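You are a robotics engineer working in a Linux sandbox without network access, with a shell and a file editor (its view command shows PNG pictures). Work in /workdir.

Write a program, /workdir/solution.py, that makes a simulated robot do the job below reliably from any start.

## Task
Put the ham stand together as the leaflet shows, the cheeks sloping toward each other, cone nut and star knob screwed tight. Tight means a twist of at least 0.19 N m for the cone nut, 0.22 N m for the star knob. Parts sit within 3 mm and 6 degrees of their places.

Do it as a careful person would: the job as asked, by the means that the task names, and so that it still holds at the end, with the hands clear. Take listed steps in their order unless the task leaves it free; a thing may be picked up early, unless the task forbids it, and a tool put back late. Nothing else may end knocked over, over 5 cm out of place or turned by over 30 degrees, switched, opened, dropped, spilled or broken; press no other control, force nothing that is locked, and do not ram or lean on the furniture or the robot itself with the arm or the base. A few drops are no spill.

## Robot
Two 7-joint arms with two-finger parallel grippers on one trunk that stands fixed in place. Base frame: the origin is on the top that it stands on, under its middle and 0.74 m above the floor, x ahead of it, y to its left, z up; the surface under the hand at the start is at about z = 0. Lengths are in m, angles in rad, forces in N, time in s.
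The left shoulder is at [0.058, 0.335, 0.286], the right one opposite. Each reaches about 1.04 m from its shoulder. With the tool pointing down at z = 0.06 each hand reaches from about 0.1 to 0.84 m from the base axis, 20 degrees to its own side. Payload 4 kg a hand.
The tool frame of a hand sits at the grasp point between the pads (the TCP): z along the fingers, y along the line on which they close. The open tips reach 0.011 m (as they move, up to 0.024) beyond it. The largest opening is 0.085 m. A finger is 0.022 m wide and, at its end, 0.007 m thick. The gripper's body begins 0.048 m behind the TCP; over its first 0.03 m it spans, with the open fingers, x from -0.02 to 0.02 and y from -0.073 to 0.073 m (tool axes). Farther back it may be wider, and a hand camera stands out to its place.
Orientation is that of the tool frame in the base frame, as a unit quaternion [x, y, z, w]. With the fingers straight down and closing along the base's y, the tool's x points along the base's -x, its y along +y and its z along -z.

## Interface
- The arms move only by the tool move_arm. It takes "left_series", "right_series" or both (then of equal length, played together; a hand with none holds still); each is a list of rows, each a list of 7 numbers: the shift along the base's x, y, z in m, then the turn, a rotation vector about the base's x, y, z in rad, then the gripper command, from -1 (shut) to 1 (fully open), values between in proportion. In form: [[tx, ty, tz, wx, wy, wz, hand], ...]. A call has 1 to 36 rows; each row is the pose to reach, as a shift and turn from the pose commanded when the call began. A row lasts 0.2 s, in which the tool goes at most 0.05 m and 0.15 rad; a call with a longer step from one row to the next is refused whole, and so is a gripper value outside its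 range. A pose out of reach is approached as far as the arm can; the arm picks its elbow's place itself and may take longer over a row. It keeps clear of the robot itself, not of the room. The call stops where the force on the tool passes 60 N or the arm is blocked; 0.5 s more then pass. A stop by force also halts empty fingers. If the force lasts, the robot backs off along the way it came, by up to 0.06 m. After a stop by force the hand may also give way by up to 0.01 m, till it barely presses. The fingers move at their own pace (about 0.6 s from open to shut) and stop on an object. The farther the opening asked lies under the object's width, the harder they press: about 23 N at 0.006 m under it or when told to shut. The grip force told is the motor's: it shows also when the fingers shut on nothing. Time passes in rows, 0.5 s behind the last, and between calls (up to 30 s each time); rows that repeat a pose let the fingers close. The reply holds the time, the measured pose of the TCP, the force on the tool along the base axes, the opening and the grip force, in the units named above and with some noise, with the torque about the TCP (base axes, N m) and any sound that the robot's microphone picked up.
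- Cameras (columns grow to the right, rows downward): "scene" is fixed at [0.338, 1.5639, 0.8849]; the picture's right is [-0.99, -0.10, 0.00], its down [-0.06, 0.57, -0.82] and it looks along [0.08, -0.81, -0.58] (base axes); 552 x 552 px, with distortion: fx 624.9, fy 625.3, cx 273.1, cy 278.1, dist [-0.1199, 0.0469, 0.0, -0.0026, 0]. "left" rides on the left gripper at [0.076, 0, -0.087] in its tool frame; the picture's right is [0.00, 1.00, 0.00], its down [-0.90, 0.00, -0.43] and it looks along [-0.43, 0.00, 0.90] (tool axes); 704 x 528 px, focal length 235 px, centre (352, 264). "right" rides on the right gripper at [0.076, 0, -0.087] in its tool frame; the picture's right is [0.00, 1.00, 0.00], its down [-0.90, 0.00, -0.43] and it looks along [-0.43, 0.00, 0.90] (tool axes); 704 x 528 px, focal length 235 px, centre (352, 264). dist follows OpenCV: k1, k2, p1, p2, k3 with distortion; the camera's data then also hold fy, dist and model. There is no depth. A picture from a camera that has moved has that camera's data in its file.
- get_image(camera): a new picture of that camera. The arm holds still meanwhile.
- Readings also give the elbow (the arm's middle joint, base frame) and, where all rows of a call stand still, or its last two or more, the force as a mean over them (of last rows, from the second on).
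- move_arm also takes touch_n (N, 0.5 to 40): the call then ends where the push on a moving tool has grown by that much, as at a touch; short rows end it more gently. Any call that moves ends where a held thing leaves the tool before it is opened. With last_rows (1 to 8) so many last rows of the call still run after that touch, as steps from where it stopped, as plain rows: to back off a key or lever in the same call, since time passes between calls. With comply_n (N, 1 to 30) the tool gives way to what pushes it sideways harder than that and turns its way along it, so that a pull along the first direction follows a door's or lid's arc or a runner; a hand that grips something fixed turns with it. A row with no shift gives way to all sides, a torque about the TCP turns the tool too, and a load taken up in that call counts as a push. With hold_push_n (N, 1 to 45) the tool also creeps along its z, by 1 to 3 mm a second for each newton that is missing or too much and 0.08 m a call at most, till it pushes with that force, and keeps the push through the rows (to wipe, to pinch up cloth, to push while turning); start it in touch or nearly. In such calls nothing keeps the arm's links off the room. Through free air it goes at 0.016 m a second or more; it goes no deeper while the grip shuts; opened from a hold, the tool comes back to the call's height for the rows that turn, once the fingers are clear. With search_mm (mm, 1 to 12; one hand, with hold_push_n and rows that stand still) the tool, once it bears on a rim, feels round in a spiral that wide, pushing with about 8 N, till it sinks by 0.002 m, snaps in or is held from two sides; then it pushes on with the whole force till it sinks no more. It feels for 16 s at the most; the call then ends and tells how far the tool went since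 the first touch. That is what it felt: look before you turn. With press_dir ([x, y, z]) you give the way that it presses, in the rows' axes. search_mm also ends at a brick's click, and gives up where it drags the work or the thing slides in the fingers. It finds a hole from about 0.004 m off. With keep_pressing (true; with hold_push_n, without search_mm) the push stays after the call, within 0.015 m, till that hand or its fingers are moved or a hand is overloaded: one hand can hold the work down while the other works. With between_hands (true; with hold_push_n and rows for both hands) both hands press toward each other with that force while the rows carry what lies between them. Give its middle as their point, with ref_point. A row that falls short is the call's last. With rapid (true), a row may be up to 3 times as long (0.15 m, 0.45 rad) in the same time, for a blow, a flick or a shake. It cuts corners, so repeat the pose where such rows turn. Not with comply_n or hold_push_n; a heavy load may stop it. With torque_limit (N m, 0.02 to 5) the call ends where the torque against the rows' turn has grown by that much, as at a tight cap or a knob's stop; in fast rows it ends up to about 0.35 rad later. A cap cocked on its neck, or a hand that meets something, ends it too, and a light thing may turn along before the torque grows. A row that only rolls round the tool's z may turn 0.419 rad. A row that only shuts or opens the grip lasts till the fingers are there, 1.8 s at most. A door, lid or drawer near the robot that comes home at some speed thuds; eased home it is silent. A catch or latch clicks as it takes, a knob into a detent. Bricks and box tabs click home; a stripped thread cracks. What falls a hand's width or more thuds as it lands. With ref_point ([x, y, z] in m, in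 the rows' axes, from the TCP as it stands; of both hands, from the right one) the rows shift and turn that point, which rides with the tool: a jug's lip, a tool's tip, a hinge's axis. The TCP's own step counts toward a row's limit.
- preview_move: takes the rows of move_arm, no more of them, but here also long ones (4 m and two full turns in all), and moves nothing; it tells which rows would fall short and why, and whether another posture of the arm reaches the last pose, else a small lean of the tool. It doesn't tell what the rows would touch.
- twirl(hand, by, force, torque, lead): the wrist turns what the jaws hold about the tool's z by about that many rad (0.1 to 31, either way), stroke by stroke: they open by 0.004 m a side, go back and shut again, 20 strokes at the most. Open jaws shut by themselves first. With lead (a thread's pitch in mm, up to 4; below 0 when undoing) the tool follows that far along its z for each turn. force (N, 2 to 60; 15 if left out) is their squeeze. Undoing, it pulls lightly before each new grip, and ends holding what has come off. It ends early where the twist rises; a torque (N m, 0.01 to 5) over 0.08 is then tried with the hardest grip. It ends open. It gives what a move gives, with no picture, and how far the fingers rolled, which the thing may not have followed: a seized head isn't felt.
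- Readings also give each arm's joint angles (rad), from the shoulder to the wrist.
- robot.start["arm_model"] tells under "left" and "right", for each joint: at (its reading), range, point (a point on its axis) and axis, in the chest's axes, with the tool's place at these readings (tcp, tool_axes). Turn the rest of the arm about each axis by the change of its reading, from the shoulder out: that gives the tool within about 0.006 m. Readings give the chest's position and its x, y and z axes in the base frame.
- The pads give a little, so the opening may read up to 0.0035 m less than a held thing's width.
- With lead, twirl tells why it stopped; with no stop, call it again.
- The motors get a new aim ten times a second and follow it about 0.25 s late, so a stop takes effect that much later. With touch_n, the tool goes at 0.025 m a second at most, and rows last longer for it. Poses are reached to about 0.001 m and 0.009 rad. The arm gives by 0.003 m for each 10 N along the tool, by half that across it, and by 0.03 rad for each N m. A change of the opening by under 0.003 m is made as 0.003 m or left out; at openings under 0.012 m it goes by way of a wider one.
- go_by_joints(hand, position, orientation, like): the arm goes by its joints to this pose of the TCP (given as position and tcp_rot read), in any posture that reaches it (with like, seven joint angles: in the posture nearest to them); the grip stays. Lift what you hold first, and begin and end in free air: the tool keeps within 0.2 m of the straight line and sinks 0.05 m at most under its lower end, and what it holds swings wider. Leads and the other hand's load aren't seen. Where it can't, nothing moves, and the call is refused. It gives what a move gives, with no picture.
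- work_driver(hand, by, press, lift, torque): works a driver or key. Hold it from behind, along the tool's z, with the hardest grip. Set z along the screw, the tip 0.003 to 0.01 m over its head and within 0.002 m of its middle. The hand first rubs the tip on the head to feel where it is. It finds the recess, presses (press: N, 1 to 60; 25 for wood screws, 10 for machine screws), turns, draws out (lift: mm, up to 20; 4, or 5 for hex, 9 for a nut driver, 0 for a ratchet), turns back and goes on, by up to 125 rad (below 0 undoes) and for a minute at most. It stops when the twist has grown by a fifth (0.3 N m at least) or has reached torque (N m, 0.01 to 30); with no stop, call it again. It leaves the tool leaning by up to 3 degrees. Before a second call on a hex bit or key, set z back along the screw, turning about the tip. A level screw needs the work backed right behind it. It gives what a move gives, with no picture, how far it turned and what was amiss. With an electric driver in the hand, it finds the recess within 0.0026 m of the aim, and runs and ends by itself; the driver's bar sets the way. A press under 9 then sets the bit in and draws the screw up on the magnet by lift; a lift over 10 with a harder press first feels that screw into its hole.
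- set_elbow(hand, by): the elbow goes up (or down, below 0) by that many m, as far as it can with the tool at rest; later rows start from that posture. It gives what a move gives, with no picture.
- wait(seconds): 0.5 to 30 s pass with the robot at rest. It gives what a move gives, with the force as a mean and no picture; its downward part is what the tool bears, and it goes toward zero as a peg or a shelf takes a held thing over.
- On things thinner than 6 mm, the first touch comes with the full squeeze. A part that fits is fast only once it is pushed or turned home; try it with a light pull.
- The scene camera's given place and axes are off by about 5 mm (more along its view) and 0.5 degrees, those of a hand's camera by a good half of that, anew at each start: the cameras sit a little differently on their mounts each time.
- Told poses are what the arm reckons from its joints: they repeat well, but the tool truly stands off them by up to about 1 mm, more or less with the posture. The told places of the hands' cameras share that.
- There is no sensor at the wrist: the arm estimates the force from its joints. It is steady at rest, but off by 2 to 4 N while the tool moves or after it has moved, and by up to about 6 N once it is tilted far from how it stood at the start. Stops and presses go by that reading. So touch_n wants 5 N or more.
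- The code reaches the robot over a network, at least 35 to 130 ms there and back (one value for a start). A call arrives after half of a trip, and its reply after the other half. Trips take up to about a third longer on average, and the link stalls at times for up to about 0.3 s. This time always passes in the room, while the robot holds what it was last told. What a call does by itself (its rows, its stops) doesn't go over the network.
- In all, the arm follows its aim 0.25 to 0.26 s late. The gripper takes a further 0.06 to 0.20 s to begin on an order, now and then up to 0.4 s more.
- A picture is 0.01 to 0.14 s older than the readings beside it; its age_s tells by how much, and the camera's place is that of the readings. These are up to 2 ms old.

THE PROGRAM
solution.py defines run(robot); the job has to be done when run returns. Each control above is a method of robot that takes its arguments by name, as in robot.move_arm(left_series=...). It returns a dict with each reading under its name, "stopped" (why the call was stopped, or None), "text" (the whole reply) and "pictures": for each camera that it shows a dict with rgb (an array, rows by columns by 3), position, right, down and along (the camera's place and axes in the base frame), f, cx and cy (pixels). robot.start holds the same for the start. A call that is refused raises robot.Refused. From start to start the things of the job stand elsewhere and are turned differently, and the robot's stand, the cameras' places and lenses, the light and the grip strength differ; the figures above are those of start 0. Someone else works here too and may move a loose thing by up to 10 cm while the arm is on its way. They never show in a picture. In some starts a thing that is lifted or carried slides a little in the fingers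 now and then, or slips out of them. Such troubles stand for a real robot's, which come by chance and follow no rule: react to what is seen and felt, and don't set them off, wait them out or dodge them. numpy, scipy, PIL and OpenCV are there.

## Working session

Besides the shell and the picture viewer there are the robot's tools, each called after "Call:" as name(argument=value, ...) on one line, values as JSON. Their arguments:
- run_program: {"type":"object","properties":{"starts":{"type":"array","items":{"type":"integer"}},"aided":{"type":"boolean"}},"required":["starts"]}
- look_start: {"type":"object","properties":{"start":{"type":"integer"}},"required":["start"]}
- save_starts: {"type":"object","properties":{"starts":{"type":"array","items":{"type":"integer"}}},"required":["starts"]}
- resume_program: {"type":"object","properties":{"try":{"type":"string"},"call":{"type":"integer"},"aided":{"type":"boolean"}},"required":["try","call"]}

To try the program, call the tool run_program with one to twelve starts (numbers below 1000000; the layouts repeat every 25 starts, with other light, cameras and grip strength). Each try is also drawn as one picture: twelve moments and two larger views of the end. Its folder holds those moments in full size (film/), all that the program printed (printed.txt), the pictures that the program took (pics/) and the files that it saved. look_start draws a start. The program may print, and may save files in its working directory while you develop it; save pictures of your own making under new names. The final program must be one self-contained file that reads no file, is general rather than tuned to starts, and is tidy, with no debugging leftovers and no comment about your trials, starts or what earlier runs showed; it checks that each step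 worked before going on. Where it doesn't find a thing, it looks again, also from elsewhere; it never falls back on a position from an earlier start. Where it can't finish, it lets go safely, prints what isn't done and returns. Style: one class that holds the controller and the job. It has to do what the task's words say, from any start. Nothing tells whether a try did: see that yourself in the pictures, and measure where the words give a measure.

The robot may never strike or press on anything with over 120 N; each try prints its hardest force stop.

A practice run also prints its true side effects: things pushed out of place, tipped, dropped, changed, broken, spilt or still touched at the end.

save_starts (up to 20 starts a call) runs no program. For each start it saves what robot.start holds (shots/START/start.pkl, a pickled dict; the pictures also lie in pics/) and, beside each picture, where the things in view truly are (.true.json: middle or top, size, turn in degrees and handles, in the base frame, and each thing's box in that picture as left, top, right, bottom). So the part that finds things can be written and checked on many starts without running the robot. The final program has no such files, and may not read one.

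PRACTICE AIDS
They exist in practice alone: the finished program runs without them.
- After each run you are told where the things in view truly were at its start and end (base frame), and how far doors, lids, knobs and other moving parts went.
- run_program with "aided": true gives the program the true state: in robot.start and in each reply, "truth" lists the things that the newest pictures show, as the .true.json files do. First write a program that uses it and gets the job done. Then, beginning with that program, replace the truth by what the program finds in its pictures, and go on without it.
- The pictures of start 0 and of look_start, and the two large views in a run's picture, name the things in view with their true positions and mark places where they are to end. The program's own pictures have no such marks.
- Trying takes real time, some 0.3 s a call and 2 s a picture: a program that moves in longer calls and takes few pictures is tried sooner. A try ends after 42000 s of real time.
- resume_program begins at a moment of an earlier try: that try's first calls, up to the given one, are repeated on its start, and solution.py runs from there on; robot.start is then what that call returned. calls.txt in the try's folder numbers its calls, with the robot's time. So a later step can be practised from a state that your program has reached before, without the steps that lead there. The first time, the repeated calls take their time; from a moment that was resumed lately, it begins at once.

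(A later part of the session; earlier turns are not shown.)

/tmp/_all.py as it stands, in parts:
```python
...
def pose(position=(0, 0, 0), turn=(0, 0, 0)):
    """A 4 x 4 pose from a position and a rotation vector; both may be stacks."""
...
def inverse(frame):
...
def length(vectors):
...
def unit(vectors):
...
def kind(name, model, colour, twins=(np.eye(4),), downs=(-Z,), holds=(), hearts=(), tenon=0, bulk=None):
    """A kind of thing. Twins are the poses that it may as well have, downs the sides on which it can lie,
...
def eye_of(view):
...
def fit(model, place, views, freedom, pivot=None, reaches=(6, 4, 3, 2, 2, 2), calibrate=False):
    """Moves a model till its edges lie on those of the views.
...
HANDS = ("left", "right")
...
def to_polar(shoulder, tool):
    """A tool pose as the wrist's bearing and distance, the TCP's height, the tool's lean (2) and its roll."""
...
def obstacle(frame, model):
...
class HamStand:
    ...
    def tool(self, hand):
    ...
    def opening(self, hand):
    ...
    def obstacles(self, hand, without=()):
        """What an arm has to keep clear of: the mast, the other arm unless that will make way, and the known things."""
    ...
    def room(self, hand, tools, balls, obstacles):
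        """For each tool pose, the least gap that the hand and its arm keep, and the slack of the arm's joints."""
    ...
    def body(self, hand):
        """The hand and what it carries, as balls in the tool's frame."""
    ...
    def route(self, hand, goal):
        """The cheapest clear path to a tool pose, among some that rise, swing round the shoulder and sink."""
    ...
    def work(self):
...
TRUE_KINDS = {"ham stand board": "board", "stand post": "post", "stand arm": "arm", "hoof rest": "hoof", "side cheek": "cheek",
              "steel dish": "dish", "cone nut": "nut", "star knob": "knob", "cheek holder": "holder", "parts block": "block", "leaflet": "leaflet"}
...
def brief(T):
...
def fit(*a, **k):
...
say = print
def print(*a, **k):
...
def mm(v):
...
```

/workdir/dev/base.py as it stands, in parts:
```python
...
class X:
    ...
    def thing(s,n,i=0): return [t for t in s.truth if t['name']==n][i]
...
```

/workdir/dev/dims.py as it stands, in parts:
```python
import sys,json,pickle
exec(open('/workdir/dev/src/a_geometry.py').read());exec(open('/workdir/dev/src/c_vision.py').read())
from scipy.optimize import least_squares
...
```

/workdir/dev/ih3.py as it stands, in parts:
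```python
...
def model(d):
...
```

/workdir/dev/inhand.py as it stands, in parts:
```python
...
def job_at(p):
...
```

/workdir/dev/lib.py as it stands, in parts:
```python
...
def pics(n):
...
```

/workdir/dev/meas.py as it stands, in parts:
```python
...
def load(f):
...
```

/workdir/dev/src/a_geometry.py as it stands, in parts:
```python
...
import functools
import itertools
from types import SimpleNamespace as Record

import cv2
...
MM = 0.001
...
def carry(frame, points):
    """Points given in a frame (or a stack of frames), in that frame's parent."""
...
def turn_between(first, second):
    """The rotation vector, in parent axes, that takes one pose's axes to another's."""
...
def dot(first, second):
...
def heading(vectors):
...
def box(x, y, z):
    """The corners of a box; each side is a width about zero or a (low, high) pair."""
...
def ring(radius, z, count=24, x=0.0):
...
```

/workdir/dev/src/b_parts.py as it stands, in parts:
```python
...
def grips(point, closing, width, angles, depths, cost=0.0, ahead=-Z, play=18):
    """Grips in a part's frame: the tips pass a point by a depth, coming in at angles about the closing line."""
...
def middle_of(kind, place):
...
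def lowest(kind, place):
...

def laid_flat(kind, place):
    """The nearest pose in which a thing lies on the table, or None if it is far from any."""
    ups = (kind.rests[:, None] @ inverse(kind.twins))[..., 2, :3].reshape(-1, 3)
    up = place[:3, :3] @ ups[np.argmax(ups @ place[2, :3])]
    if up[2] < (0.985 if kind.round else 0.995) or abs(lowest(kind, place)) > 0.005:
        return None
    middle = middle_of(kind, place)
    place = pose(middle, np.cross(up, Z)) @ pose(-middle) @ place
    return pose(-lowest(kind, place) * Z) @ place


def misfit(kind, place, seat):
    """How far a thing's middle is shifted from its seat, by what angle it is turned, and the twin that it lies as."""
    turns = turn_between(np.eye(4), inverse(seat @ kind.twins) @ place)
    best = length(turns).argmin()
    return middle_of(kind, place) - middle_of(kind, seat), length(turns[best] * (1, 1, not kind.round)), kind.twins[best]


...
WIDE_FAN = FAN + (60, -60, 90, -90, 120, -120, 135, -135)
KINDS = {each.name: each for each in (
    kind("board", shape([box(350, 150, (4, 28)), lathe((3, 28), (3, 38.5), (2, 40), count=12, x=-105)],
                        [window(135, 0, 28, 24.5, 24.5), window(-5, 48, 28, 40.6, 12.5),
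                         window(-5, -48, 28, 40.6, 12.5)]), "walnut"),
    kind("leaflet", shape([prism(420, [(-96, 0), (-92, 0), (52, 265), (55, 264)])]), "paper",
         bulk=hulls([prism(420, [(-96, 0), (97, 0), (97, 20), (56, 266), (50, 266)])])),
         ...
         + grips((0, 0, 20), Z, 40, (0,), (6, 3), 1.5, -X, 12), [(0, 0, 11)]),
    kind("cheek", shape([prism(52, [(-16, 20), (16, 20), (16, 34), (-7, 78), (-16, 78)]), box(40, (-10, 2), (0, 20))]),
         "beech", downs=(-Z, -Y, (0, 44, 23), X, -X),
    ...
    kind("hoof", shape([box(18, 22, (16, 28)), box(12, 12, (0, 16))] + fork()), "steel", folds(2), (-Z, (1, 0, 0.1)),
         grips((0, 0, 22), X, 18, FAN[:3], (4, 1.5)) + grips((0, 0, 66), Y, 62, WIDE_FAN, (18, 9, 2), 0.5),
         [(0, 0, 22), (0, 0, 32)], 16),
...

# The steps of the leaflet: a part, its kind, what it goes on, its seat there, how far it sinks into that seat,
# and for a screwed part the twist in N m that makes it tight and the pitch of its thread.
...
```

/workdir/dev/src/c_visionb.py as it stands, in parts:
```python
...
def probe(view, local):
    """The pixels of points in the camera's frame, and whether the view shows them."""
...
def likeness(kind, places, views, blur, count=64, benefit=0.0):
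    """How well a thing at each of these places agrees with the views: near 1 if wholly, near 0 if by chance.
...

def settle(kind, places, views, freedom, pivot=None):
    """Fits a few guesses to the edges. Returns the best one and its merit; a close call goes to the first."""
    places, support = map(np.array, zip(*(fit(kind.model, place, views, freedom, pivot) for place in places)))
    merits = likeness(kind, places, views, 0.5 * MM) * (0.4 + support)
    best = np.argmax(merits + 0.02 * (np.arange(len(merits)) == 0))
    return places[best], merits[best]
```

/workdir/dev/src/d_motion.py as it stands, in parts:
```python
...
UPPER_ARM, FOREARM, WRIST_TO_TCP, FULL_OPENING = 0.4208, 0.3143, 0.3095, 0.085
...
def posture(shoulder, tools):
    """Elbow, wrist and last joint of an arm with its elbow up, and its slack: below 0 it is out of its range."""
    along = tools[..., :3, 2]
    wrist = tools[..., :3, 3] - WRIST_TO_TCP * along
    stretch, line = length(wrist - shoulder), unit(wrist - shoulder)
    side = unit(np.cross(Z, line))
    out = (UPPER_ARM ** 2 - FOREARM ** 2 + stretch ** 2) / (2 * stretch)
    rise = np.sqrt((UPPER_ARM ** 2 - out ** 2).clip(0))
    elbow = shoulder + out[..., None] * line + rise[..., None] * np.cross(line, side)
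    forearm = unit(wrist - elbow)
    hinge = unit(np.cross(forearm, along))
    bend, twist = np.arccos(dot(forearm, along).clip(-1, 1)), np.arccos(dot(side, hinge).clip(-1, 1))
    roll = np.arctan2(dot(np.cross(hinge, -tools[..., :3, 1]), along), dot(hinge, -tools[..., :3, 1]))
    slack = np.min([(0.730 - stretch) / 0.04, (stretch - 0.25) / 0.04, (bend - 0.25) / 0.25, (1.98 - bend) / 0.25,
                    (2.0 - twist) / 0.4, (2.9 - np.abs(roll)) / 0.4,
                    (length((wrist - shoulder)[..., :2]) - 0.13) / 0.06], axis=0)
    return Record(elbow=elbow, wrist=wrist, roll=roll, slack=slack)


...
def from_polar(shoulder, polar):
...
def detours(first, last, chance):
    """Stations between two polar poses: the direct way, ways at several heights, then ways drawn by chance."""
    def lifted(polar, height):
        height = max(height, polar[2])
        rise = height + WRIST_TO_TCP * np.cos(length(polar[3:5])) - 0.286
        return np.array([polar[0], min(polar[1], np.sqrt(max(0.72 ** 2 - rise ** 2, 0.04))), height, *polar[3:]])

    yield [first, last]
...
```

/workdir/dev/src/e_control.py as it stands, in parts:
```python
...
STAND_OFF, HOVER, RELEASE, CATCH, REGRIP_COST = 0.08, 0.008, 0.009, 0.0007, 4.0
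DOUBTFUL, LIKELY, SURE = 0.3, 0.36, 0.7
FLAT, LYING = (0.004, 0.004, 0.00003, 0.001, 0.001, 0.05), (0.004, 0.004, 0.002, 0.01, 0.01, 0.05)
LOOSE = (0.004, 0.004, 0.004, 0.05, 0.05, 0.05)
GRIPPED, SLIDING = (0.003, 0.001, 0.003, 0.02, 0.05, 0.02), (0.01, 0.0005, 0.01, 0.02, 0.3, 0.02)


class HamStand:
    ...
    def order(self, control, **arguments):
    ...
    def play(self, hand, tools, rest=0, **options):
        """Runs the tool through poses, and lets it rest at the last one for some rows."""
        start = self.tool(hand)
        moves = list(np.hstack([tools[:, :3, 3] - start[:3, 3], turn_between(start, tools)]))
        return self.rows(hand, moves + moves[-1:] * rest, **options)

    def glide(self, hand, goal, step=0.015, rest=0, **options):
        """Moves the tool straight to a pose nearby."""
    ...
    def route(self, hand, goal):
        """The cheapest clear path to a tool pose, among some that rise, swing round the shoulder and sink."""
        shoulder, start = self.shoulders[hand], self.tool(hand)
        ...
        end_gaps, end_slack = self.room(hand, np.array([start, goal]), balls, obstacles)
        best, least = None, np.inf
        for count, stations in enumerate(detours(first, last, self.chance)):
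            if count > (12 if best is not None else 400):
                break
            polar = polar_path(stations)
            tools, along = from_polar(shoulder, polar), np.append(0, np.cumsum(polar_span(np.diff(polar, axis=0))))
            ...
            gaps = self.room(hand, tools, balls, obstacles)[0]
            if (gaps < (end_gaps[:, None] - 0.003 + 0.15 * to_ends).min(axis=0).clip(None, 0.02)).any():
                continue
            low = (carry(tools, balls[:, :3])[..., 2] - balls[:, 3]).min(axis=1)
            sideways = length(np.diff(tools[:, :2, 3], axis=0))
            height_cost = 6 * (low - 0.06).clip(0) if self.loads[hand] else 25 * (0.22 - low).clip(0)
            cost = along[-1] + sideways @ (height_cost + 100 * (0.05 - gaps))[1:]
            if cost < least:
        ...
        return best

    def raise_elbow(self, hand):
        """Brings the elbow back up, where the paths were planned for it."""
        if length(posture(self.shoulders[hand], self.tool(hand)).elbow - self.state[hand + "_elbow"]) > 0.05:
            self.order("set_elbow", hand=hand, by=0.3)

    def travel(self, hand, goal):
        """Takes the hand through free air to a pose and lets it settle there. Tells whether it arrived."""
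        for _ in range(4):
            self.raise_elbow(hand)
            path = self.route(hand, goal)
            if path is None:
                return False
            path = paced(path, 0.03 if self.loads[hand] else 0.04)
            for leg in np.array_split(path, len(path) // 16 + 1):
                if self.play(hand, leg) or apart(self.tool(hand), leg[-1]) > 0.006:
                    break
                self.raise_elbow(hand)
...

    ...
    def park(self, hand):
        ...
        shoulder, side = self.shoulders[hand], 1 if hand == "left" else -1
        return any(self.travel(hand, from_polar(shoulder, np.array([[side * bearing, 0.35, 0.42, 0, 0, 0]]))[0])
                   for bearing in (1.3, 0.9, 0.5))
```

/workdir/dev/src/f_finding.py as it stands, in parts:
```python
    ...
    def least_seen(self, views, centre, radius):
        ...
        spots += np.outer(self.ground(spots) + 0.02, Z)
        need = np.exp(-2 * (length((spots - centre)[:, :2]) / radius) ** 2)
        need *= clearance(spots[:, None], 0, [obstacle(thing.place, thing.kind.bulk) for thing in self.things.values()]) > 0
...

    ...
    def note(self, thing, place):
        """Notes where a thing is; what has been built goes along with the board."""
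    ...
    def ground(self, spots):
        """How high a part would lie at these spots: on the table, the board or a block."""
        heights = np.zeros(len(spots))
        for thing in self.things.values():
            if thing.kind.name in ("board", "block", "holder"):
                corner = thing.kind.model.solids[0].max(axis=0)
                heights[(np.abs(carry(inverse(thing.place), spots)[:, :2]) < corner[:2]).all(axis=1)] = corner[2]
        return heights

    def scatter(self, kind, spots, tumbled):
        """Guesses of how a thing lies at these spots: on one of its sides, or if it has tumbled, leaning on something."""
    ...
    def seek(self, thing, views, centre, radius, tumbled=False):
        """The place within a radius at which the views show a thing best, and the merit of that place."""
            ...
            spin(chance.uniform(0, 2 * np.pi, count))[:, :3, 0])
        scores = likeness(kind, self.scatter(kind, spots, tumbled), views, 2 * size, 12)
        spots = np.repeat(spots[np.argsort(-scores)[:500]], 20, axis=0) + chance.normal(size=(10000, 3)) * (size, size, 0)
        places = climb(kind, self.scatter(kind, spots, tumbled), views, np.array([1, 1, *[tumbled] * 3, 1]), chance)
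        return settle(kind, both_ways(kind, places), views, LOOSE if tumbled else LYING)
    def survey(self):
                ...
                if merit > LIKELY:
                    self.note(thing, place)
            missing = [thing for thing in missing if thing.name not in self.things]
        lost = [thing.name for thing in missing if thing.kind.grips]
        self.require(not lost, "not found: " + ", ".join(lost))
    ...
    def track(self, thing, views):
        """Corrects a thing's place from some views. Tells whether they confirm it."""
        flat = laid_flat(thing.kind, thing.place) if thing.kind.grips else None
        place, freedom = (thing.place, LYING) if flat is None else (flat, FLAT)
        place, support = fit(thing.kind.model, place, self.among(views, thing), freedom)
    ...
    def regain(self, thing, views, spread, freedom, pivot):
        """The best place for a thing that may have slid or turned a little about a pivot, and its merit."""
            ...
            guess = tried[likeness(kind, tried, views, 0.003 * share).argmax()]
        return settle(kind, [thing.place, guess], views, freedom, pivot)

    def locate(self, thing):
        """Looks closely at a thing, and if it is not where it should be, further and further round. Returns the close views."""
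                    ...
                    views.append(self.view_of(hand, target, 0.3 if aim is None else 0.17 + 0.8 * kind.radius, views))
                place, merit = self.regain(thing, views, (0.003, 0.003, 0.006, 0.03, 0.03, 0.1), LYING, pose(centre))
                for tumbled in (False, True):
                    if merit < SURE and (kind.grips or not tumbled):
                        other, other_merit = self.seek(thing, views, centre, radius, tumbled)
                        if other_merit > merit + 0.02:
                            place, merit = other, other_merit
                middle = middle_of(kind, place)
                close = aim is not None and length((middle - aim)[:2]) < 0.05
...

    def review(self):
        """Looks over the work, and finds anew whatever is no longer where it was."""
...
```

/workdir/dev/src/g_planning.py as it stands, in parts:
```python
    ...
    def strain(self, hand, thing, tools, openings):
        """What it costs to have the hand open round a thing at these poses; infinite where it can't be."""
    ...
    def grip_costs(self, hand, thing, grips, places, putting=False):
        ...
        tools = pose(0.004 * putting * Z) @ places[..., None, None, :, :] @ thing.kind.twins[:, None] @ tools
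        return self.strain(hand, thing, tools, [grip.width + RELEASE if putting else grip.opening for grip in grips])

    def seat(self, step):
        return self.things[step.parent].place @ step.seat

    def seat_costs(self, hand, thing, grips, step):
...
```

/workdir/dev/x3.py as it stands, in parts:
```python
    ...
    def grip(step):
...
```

```bash
cd /workdir/dev && cat > rt.py <<'EOF'
from inhand import *
def at(run,call,held=None):
    p=[q for q in pics(run) if q['call']<=call][-1];j=job_at(p);j.state={**j.state,**p['state']};j.working=p['camera'];j.unseen=[]
    if held: t=j.things[held];j.loads[j.working]=Record(thing=t,width=j.opening(j.working),place=inverse(j.tool(j.working))@t.place)
    return j
def goal(pos,z,yaw):
    z=unit(np.array(z));x=np.array([np.cos(np.radians(yaw)),np.sin(np.radians(yaw)),0]);x[2]=-(x@z)/z[2];x=unit(x);T=pose(pos);T[:3,:3]=np.column_stack([x,np.cross(z,x),z]);return T
for call,held,G in ((1095,None,goal([0.7372,-0.7019,0.1192],[0.487,-0.112,-0.866],-12.95)),(1124,'second cheek',goal([0.5074,-0.2726,0.1042],[0.25,-0.436,-0.865],-60.73)),
  (1173,'second cheek',goal([0.568,-0.5354,0.0629],[-0.421,-0.76,-0.496],-121.02)),(502,'first cheek',goal([0.6187,-0.6222,0.0758],[0,0.008,-1.],-90.32)),(1249,'second cheek',goal([0.6141,-0.4067,0.0597],[0.342,0.665,-0.664],-119.81))):
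    j=at((20,121),call,held);h=j.working;S=j.tool(h)
    print(call,brief(S),j.room(h,np.array([S,G]),j.body(h),j.obstacles(h)),to_polar(j.shoulders[h],S),to_polar(j.shoulders[h],G),j.route(h,G) is not None)
    for n,t in j.things.items():
        g=j.room(h,np.array([S,G]),j.body(h),[obstacle(t.place,t.kind.bulk)])[0]
        if g.min()<.02 and n!=held: print('   ',n,g,mm(t.place[:3,3]))
    print('    other arm',j.tool(HANDS[h=='left'])[:3,3],j.room(h,np.array([S,G]),j.body(h),j.obstacles(h)[:2])[0])
EOF
OMP_NUM_THREADS=1 python3 rt.py
```

```text
1095 [ 0.7295 -0.6231  0.1418] z[ 0.398 -0.401 -0.825] yaw 84.43 (array([0.0249, 0.015 ]), array([1.0491, 1.5145])) [-0.2996  0.5717  0.1418 -0.2828 -0.5303  1.8689] [-0.5696  0.6251  0.1192  0.1763 -0.4928  0.3436] True
    leaflet [0.0249 0.015 ] [328.2 -535.2 0.0]
    other arm [0.154  0.6669 0.4201] [0.05 0.05]
1124 [ 0.7766 -0.7099  0.0951] z[ 0.492 -0.118 -0.863] yaw -13.44 (array([0.0116, 0.0273]), array([1.6258, 1.771 ])) [-0.5463  0.6606  0.0951  0.1618 -0.5048  0.3115] [ 0.4794  0.4171  0.1042 -0.5259 -0.0217 -1.538 ] False
    leaflet [0.0116 0.05  ] [328.2 -535.2 0.0]
    other arm [0.154  0.6669 0.4201] [0.0452 0.05  ]
1173 [ 0.7217 -0.6982  0.0875] z[ 0.5   -0.027 -0.866] yaw 176.50 (array([0.0133, 0.0256]), array([1.5249, 1.1204])) [-0.6173  0.6217  0.0875  0.2803 -0.4431 -2.5844] [ 0.0467  0.6389  0.0629 -0.8955  0.5522 -2.141 ] False
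    leaflet [0.0133 0.0256] [328.2 -535.2 0.0]
    other arm [0.154  0.6669 0.4201] [0.0455 0.0256]
502 [ 0.47   -0.5153  0.0941] z[-0.004  0.001 -1.   ] yaw -24.24 (array([0.0265, 0.0158]), array([2.013, 2.266])) [-0.4237  0.4511  0.0941 -0.0008  0.0039  0.0007] [-0.4852  0.6316  0.0758  0.0071  0.0037 -1.0912] True
    leaflet [0.0265 0.0158] [328.2 -535.2 0.0]
    other arm [0.1539 0.667  0.4201] [0.0446 0.0263]
1249 [ 0.7225 -0.6969  0.0867] z[ 0.502 -0.027 -0.865] yaw -2.96 (array([0.0133, 0.0145]), array([1.5042, 2.3976])) [-0.6154  0.6212  0.0867  0.2807 -0.4453  0.5636] [-0.5622  0.5298  0.0597  0.8415  0.0736 -1.5137] False
    board [0.0446 0.0161] [510.5 -263.7 -1.3]
    leaflet [0.0133 0.0145] [328.2 -535.2 0.0]
    block [0.0446 0.0161] [295.0 -103.9 -4.5]
    holder [0.0304 0.0161] [722.4 -579.0 -2.7]
    post [0.0446 0.0161] [287.0 -245.4 -2.8]
    arm [0.0446 0.0161] [214.8 80.9 -0.4]
    hoof rest [0.0446 0.0161] [267.9 -54.5 7.1]
    first cheek [0.0446 0.0161] [493.4 -222.0 7.5]
    steel dish [0.0446 0.0161] [602.2 -211.7 27.3]
    cone nut [0.0446 0.0161] [602.5 -212.0 30.0]
    star knob [0.0446 0.0161] [404.0 -38.0 -1.6]
    other arm [0.154  0.6669 0.4201] [0.0446 0.0161]
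```

```bash
cd /workdir/dev && cat > moved.py <<'EOF'
from lib import *
for d in sorted(glob.glob('/workdir/runs/*/pics.pkl')):
    if len(sys.argv)>1 and not any(f'/{int(a):03d}_' in d for a in sys.argv[1:]): continue
    P=pickle.load(open(d,'rb'));first={};out=[];held=set()
    for p in P:
        st=p.get('state',{})
        for t in p.get('truth') or []:
            n=t['name'];c=np.array(t['centre'])
            if n=='side cheek' or n not in TRUE_KINDS: continue
            if any(st.get(h+'_grasp_force',0)>8 and length(c-st[h+'_position'])<.12 for h in HANDS): held.add(n)
            if n in first and n not in held and length(c-first[n][0])>.004:
                out.append(f"{n}@{first[n][1]}-{p['call']}:{1000*length(c-first[n][0]):.0f}")
            first[n]=c,p['call']
    if out: say(d.split('/')[3],*out[:8])
EOF
python3 moved.py; sed -n 44,60p ../runs/020_start121/log.txt | cut -c1-170;  sed -n 596,625p ../runs/020_start121/log.txt | cut -c1-170
```

```text
010_start6 steel dish@30-37:73
020_start104 leaflet@1104-1112:1122 leaflet@1112-1120:1122 leaflet@1401-1409:1122 leaflet@1409-1416:1122
021_start113 stand post@41-53:4
022_start113 stand post@5-17:6 stand post@17-20:6
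023_start113 hoof rest@94-99:4 hoof rest@115-120:4 hoof rest@120-122:4
    inhand cone nut merit 0.85 moved [0.3 -2.0 0.4] 24.8deg err [-1.3 1.3 0.1] tilt 90/91 dyaw 0 #30 0.3s
   set_down 149
    inhand cone nut merit 0.95 moved [-1.9 -0.1 1.1] 2.5deg err [-0.8 2.1 -0.8] tilt 90/91 dyaw 0 #31 0.3s
   locate cone nut 158
    regain cone nut merit 0.67 moved [-15.8 -1.5 0.5] 1.7deg err [0.2 0.7 -1.4] tilt 90/90 dyaw 0 #32 0.6s
    seek cone nut v2 r0.12 merit 0.73 err [0.2 0.8 -1.5] tilt 90/90 dyaw 0 #33 0.4s
    track cone nut 0.69 moved [-0.1 0.1 0.7] [-0.1 -0.  -0.2] err [0.2 0.9 -0.8] tilt 90/90 dyaw 0 #34
   inspect cone nut False [31.5 -248.4 -36.6] 90.1deg
   plan cone nut right cost 2.15 direct True grip [10.2 0.0 27.6] z[-0.57  0.   -0.82] w0.0265 lean 55 0.1s
    track cone nut 0.10 moved [-1.2 0.9 0.0] [ 0.  -0.   0.4] err [-6.2 70.8 -0.8] tilt 90/90 dyaw 0 <<<BAD #35
cone nut: the cone nut is not where it was seen; trying again
!! TROUBLE 174 RuntimeError: the cone nut is not where it was seen
   locate cone nut 180
    regain cone nut merit 0.05 moved [-4.6 -8.6 -5.9] 16.3deg err [-9.5 61.3 -6.7] tilt 87/90 dyaw 0 <<<BAD #36 0.6s
    seek cone nut v2 r0.12 merit 0.77 err [-0.2 0.7 -1.4] tilt 90/90 dyaw 0 #37 0.4s
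    regain cone nut merit 0.04 moved [-10.0 -7.4 -11.9] 13.8deg err [-14.8 62.5 -12.7] tilt 91/90 dyaw 0 <<<BAD #38 0.8s
    seek cone nut v4 r0.19 merit 0.75 err [-0.1 1.0 -0.7] tilt 90/90 dyaw 0 #39 0.8s
    track arm 0.71 moved [-0.1 -0.0 0.0] [-0.2  0.2 -0.1] err [0.2 0.7 -0.6] tilt 5/7 dyaw -0 #293
    track post 0.77 moved [2.0 1.7 -0.0] [-0.   0.   1.1] err [1.2 -0.1 -6.0] tilt 0/0 dyaw 1 #294
   inspect arm True [-0.4 1.4 11.4] 5.4deg
   plan arm right cost 0.68 direct True grip [35.0 0.0 28.0] z[ 0.  0. -1.] w0.036000000000000004 lean 5 0.0s
    track arm 0.90 moved [0.2 0.3 0.3] [-0.1  0.1 -0. ] err [0.4 1.0 -0.2] tilt 6/7 dyaw -0 #295
    inhand arm merit 0.86 moved [-0.6 -2.0 1.5] 1.0deg err [-0.4 2.1 -1.3] tilt 7/7 dyaw 0 #296 0.3s
    inhand arm merit 0.75 moved [-0.2 -0.0 -0.4] 0.5deg err [-0.6 1.9 -1.3] tilt 1/1 dyaw -0 #297 0.3s
    track post 0.60 moved [-3.2 -1.8 0.0] [-0.  -0.   0.6] err [-2.0 -1.8 -6.0] tilt 0/0 dyaw 0 #298
    inhand arm merit 0.86 moved [-0.0 0.2 0.1] 0.3deg err [-0.8 2.0 -1.3] tilt 0/0 dyaw -0 #299 0.3s
    lower True [0.3 -0.2 20.8] F[-1.  -1.5 -0.5]
    inhand arm merit 0.86 moved [0.1 0.1 0.1] 0.4deg err [-1.0 1.8 -1.3] tilt 1/0 dyaw 0 #300 0.3s
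   locate arm 1766
    regain arm merit 0.20 moved [1.4 0.1 -17.1] 3.7deg err [-108.5 -61.0 138.6] tilt 3/10 dyaw -2 <<<BAD #301 0.6s
    seek arm v2 r0.12 merit 0.56 err [2.6 2.9 -6.3] tilt 0/10 dyaw 1 #302 0.6s
    seek arm v2 r0.12 tumbled merit 0.73 err [-1.6 -0.4 7.3] tilt 5/10 dyaw 1 #303 0.6s
    regain arm merit 0.16 moved [3.4 -1.2 -8.0] 7.9deg err [-106.5 -62.3 147.8] tilt 3/10 dyaw -8 <<<BAD #304 0.8s
    seek arm v4 r0.19 merit 0.68 err [0.3 1.3 -1.4] tilt 0/10 dyaw 1 #305 1.1s
    seek arm v4 r0.19 tumbled merit 0.79 err [-0.7 1.0 0.0] tilt 12/10 dyaw 0 #306 1.1s
    track arm 0.76 moved [0.0 -0.0 -0.1] [-0.1  0.1  0. ] err [-0.7 1.0 -0.0] tilt 11/10 dyaw 1 #307
   inspect arm False [110.1 62.2 -135.0] 170.1deg
   plan arm right cost 1.64 direct True grip [40.6 0.0 29.8] z[-0.26  0.   -0.97] w0.036000000000000004 lean 7 0.0s
    track arm 0.72 moved [0.5 0.9 0.8] [ 0.  -0.1  0.1] err [-0.2 1.9 0.8] tilt 12/10 dyaw 1 #308
    inhand arm merit 0.62 moved [-1.6 -1.9 2.8] 2.8deg err [-1.6 2.3 -1.8] tilt 12/10 dyaw -3 #309 0.3s
    inhand arm merit 0.69 moved [-0.8 2.2 3.8] 3.2deg err [1.9 1.2 -1.7] tilt 2/3 dyaw 0 #310 0.3s
    track post 0.24 moved [1.2 0.1 -0.0] [-0.  0.  2.] err [-0.8 -1.8 -6.0] tilt 0/0 dyaw 2 #311
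arm: the post is not where it was; trying again
!! TROUBLE 1798 RuntimeError: the post is not where it was
    inhand arm merit 0.75 moved [0.1 0.1 -0.2] 0.2deg err [1.4 1.4 -1.2] tilt 2/3 dyaw 0 #312 0.3s
   set_down 1800
    inhand arm merit 0.58 moved [1.2 -0.4 2.3] 3.6deg err [1.0 1.8 -1.2] tilt 4/4 dyaw 0 #313 0.3s
```

```bash
cd /workdir && cp -r dev/src dev/src_ctx4 && cat > /tmp/ed.py <<'EOF'
def edit(f, *pairs):
    p='/workdir/dev/'+f; s=open(p).read()
    for a,b in zip(pairs[::2],pairs[1::2]):
        assert s.count(a)==1,(f,s.count(a),a[:70])
        s=s.replace(a,b)
    open(p,'w').write(s)
def between(f,a,b,new):
    p='/workdir/dev/'+f; s=open(p).read()
    assert s.count(a)==1,(f,a); i=s.index(a); j=s.index(b,i+1) if b else len(s)
    open(p,'w').write(s[:i]+new+s[j:])
EOF
cp /tmp/ed.py dev/ed.py; cd dev; python3 - <<'EOF'
from ed import *
edit('src/a_geometry.py','import itertools\n','import itertools\nimport re\n')
edit('src/b_parts.py',
 'box(40, (-10, 2), (0, 20))','box(40, (-10, 2), (0.5, 20))',
 'grips((0, 0, 66), Y, 62, WIDE_FAN, (18, 9, 2), 0.5)','grips((0, 0, 66), Y, 62, WIDE_FAN, (18, 9, 2), 2.5)')
between('src/b_parts.py','# The steps of the leaflet',None,'''# The steps of the leaflet: a part, its kind, what it goes on, its seat there, how far above that seat it has to pass,
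# how high it rests where it misses its seat, and for a screwed part its thread.
STEPS = [Record(name=name, kind=KINDS[sort], parent=parent, seat=pose(np.array(at) * MM, turn * Z), travel=travel * MM,
                rim=rim * MM, thread=thread)
         for name, sort, parent, at, turn, travel, rim, thread in (
    ("steel dish", "dish", "board", (-105, 0, 28), 0, 12, 12, None),
    ("cone nut", "nut", "board", (-105, 0, 31), 0, 9, 9, Record(pitch=1.0, tight=0.19, firm=0.29)),
    ("first cheek", "cheek", "board", (-5, -44, 8), 0, 20, 20, None),
    ("second cheek", "cheek", "board", (-5, 44, 8), np.pi, 20, 20, None),
    ("post", "post", "board", (135, 0, 6), 0, 22, 22, None),
    ("arm", "arm", "post", (-35, 0, 172), 0, 28, 17, None),
    ("star knob", "knob", "arm", (35, 0, 18), 0, 10, 10, Record(pitch=1.25, tight=0.22, firm=0.5)),
    ("hoof rest", "hoof", "arm", (-35, 0, 2), 0, 16, 16, None))]
''')
between('src/b_parts.py','def laid_flat(','def misfit(','''def righted(place, up, point):
    """A pose turned about a point by as little as it takes to bring a direction upright."""
    return pose(point, np.cross(up, Z)) @ pose(-point) @ place


def laid_flat(kind, place):
    """The nearest pose in which a thing lies on the table, or None if it is far from any."""
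    ups = (kind.rests[:, None] @ inverse(kind.twins))[..., 2, :3].reshape(-1, 3)
    up = place[:3, :3] @ ups[np.argmax(ups @ place[2, :3])]
    if up[2] < (0.985 if kind.round else 0.995) or abs(lowest(kind, place)) > 0.006:
        return None
    place = righted(place, up, middle_of(kind, place))
    return pose(-lowest(kind, place) * Z) @ place


''')
between('src/c_visionb.py','def settle(',None,'''def settle(kind, places, views, freedom, pivot=None, steady=0.0):
    """Fits a few guesses to the edges. Returns the best one and its merit.

    A close call goes to the first guess, and by steady so does one that would take a long way from there.
    """
    fitted, support = map(np.array, zip(*(fit(kind.model, place, views, freedom, pivot) for place in places)))
    merits = likeness(kind, fitted, views, 0.5 * MM) * (0.4 + support)
    ways = np.array([length(shift) + 0.03 * turn for shift, turn, _ in (misfit(kind, each, places[0]) for each in fitted)])
    best = np.argmax(merits + 0.02 * (np.arange(len(merits)) == 0) - steady * ways)
    return fitted[best], merits[best]


def on_table(spots, radius, views):
    """Whether the views show some of the table's top at a radius round these spots."""
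    rings, top, seen = np.float32(spots[:, None] + ring(radius, 0, 6)), 0, 0
    for view in views:
        rows, columns, shown = probe(view, carry(np.float32(inverse(eye_of(view))), rings))
        top += (shown * (view.cues["table"] + view.cues["shade"])[rows, columns]).sum(axis=1)
        seen += shown.sum(axis=1)
    return top >= 0.15 * seen
''')
edit('src/d_motion.py',
'''                    (2.0 - twist) / 0.4, (2.9 - np.abs(roll)) / 0.4,
''','''                    (2.0 - twist) / 0.4, (2.9 - np.abs(roll)) / 0.4, (2.5 - np.abs(heading(line))) / 0.4,
                    (dot(elbow - shoulder, np.cross(side, Z)) - 0.03) / 0.05,
''',
'''        return np.array([polar[0], min(polar[1], np.sqrt(max(0.72 ** 2 - rise ** 2, 0.04))), height, *polar[3:]])
''','''        nearest = 0.08 + np.sqrt(max(FOREARM ** 2 - (UPPER_ARM - rise) ** 2, 0))
        farthest = np.sqrt(max(0.72 ** 2 - rise ** 2, 0.04))
        return np.array([polar[0], np.clip(polar[1], nearest, farthest), height, *polar[3:]])
''')
edit('src/e_control.py',
'DOUBTFUL, LIKELY, SURE = 0.3, 0.36, 0.7','DOUBTFUL, LIKELY, SURE = 0.3, 0.42, 0.7',
'''        start = self.tool(hand)
        moves = list(np.hstack([tools[:, :3, 3] - start[:3, 3], turn_between(start, tools)]))
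        return self.rows(hand, moves + moves[-1:] * rest, **options)
''','''        tools = np.vstack([tools, *[tools[-1:]] * rest])
        for leg in np.array_split(tools, len(tools) // 36 + 1):
            start = self.tool(hand)
            if stopped := self.rows(hand, np.hstack([leg[:, :3, 3] - start[:3, 3], turn_between(start, leg)]), **options):
                return stopped
        return None
''',
'''        best, least = None, np.inf
        for count, stations in enumerate(detours(first, last, self.chance)):
            if count > (12 if best is not None else 400):
                break
''','''        best, least, patience = None, np.inf, 400
        for count, stations in enumerate(detours(first, last, self.chance)):
            if count > patience:
                break
''',
'''            if (gaps < (end_gaps[:, None] - 0.003 + 0.15 * to_ends).min(axis=0).clip(None, 0.02)).any():
                continue
''','''            wanted = (end_gaps[:, None] - 0.003 + 0.15 * to_ends).min(axis=0).clip(None, 0.02)
            if (gaps < wanted.clip(None, 0.005)).any():
                continue
            lack = (wanted - gaps).max().clip(0)
            patience = min(patience, 60 if lack else 12)
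''',
'cost = along[-1] + sideways @','cost = along[-1] + 200 * lack + sideways @',
'[[side * bearing, 0.35, 0.42, 0, 0, 0]]','[[side * bearing, 0.42, 0.42, 0, 0, 0]]',
'''            self.order("set_elbow", hand=hand, by=0.3)
''','''            self.order("set_elbow", hand=hand, by=0.3)

    def unwind(self, hand):
        """Brings an arm whose joints have wound up back into its plain posture, high above the work."""
        angles, shoulder = self.state[hand + "_joint angles"], self.shoulders[hand]
        if max(abs(angles[2]), abs(angles[4]) - 0.8) > 1.6:
            self.glide(hand, pose(max(0.42 - self.tool(hand)[2, 3], 0) * Z) @ self.tool(hand), 0.03)
            bearing = heading(self.tool(hand)[:3, 3] - shoulder)
            tool = from_polar(shoulder, np.array([[bearing, 0.42, 0.45, 0, 0, 0]]))[0]
            self.order("go_by_joints", hand=hand, position=tool[:3, 3].tolist(),
                       orientation=Rotation.from_matrix(tool[:3, :3]).as_quat().tolist(),
                       like=[float(bearing if hand == "right" else -bearing), 0.3, 0, 1.3, 0, 1.5, 0])
''',
'''            self.raise_elbow(hand)
            path = self.route(hand, goal)
''','''            self.raise_elbow(hand)
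            self.unwind(hand)
            path = self.route(hand, goal)
''')
edit('src/f_finding.py',
'need = np.exp(-2 * (length((spots - centre)[:, :2]) / radius) ** 2)','need = np.exp(-2 * (length((spots - centre)[:, :2]) / radius) ** 2) * (spots[:, 0] > -0.1)',
'''        """How high a part would lie at these spots: on the table, the board or a block."""''',
'''        """How high a part would lie at these spots: on the table, the board, a block or the stand's arm."""''',
'''            if thing.kind.name in ("board", "block", "holder"):
                corner = thing.kind.model.solids[0].max(axis=0)
                heights[(np.abs(carry(inverse(thing.place), spots)[:, :2]) < corner[:2]).all(axis=1)] = corner[2]
''','''            if thing.name in ("board", "block", "holder") or thing is self.built.get("arm"):
                corner, frame = thing.kind.model.solids[0].max(axis=0), thing.place
                over = (np.abs((spots - frame[:3, 3])[:, :2] @ frame[:2, :2]) < corner[:2]).all(axis=1)
                heights[over] = np.maximum(heights[over], frame[2, 3] + corner[2])
''',
'''        scores = likeness(kind, self.scatter(kind, spots, tumbled), views, 2 * size, 12)
        spots = np.repeat(spots[np.argsort(-scores)[:500]], 20, axis=0) + chance.normal(size=(10000, 3)) * (size, size, 0)
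''','''        spots = np.vstack([centre * (1, 1, 0), spots[on_table(spots, kind.radius + 0.03, views) | (self.ground(spots) > 0)]])
        spots = spots[np.argsort(-likeness(kind, self.scatter(kind, spots, tumbled), views, 2 * size, 12))]
        spots = spots[np.sort(np.unique((spots / size).round(), axis=0, return_index=True)[1])[:500]]
        spots = np.resize(spots, (10000, 3)) + chance.normal(size=(10000, 3)) * (size, size, 0)
''',
'''                    self.note(thing, place)
            missing =''','''                    self.note(thing, place)
                    self.track(thing, views)
            missing =''',
'''        flat = laid_flat(thing.kind, thing.place) if thing.kind.grips else None
''','''        raised = thing.name == "board" or thing.kind.grips and self.ground(middle_of(thing.kind, thing.place)[None])[0]
        flat = None if raised else laid_flat(thing.kind, thing.place)
''',
'''        return settle(kind, [thing.place, guess], views, freedom, pivot)
''','''        turned = pivot @ pose(turn=np.outer((0.35, -0.35), spread[3:])) @ inverse(pivot) @ thing.place
        return settle(kind, [thing.place, guess, *turned], views, freedom, pivot, 8)
''',
'''                place, merit = self.regain(thing, views, (0.003, 0.003, 0.006, 0.03, 0.03, 0.1), LYING, pose(centre))
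                for tumbled in (False, True):
                    if merit < SURE and (kind.grips or not tumbled):
                        other, other_merit = self.seek(thing, views, centre, radius, tumbled)
                        if other_merit > merit + 0.02:
                            place, merit = other, other_merit
''','''                place, merit = self.search(thing, views, radius)
''',
'''    def locate(self, thing):''','''    def search(self, thing, views, radius):
        """The best place for a thing and its merit: about where it was, or else upset or moved by up to a radius."""
        centre = middle_of(thing.kind, thing.place)
        place, merit = self.regain(thing, views, NUDGED, LYING, pose(centre))
        ways = [lambda: self.seek(thing, views, centre, radius)]
        if thing.kind.grips:
            ways += [lambda: self.regain(thing, views, UPSET, LOOSE, pose(centre)),
                     lambda: self.seek(thing, views, centre, radius, True)]
        for way in ways:
            if merit < SURE and (other := way())[1] > merit + 0.03:
                place, merit = other
        return place, merit

    def locate(self, thing):''')
edit('src/e_control.py','''LOOSE = (0.004, 0.004, 0.004, 0.05, 0.05, 0.05)
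''','''LOOSE = (0.004, 0.004, 0.004, 0.05, 0.05, 0.05)
NUDGED, UPSET = (0.003, 0.003, 0.006, 0.03, 0.03, 0.1), (0.008, 0.008, 0.01, 0.25, 0.25, 0.2)
''')
between('src/f_finding.py','    def review(self):',None,'')
edit('src/g_planning.py',
'''        return self.strain(hand, thing, tools, [grip.width + RELEASE if putting else grip.opening for grip in grips])
''','''        costs = self.strain(hand, thing, tools, [grip.width + RELEASE if putting else grip.opening for grip in grips])
        # A camera that hangs under the hand faces the thing squarely, and can't see it tip in the fingers.
        return costs + 8 * putting * (-tools[..., 2, 0]).clip(0)
''',
'''        return self.things[step.parent].place @ step.seat
''','''        """Where a step's part belongs. The seat stands upright, whatever play its parent has."""
        seat = self.things[step.parent].place @ step.seat
        return righted(seat, seat[:3, 2], carry(seat, step.mouth[None])[0])
''')
edit('src/b_parts.py','rim=rim * MM, thread=thread)','rim=rim * MM, mouth=rim * MM * Z + 35 * MM * X * (sort == "arm"), thread=thread)')
EOF
```

```text
(no output)
```

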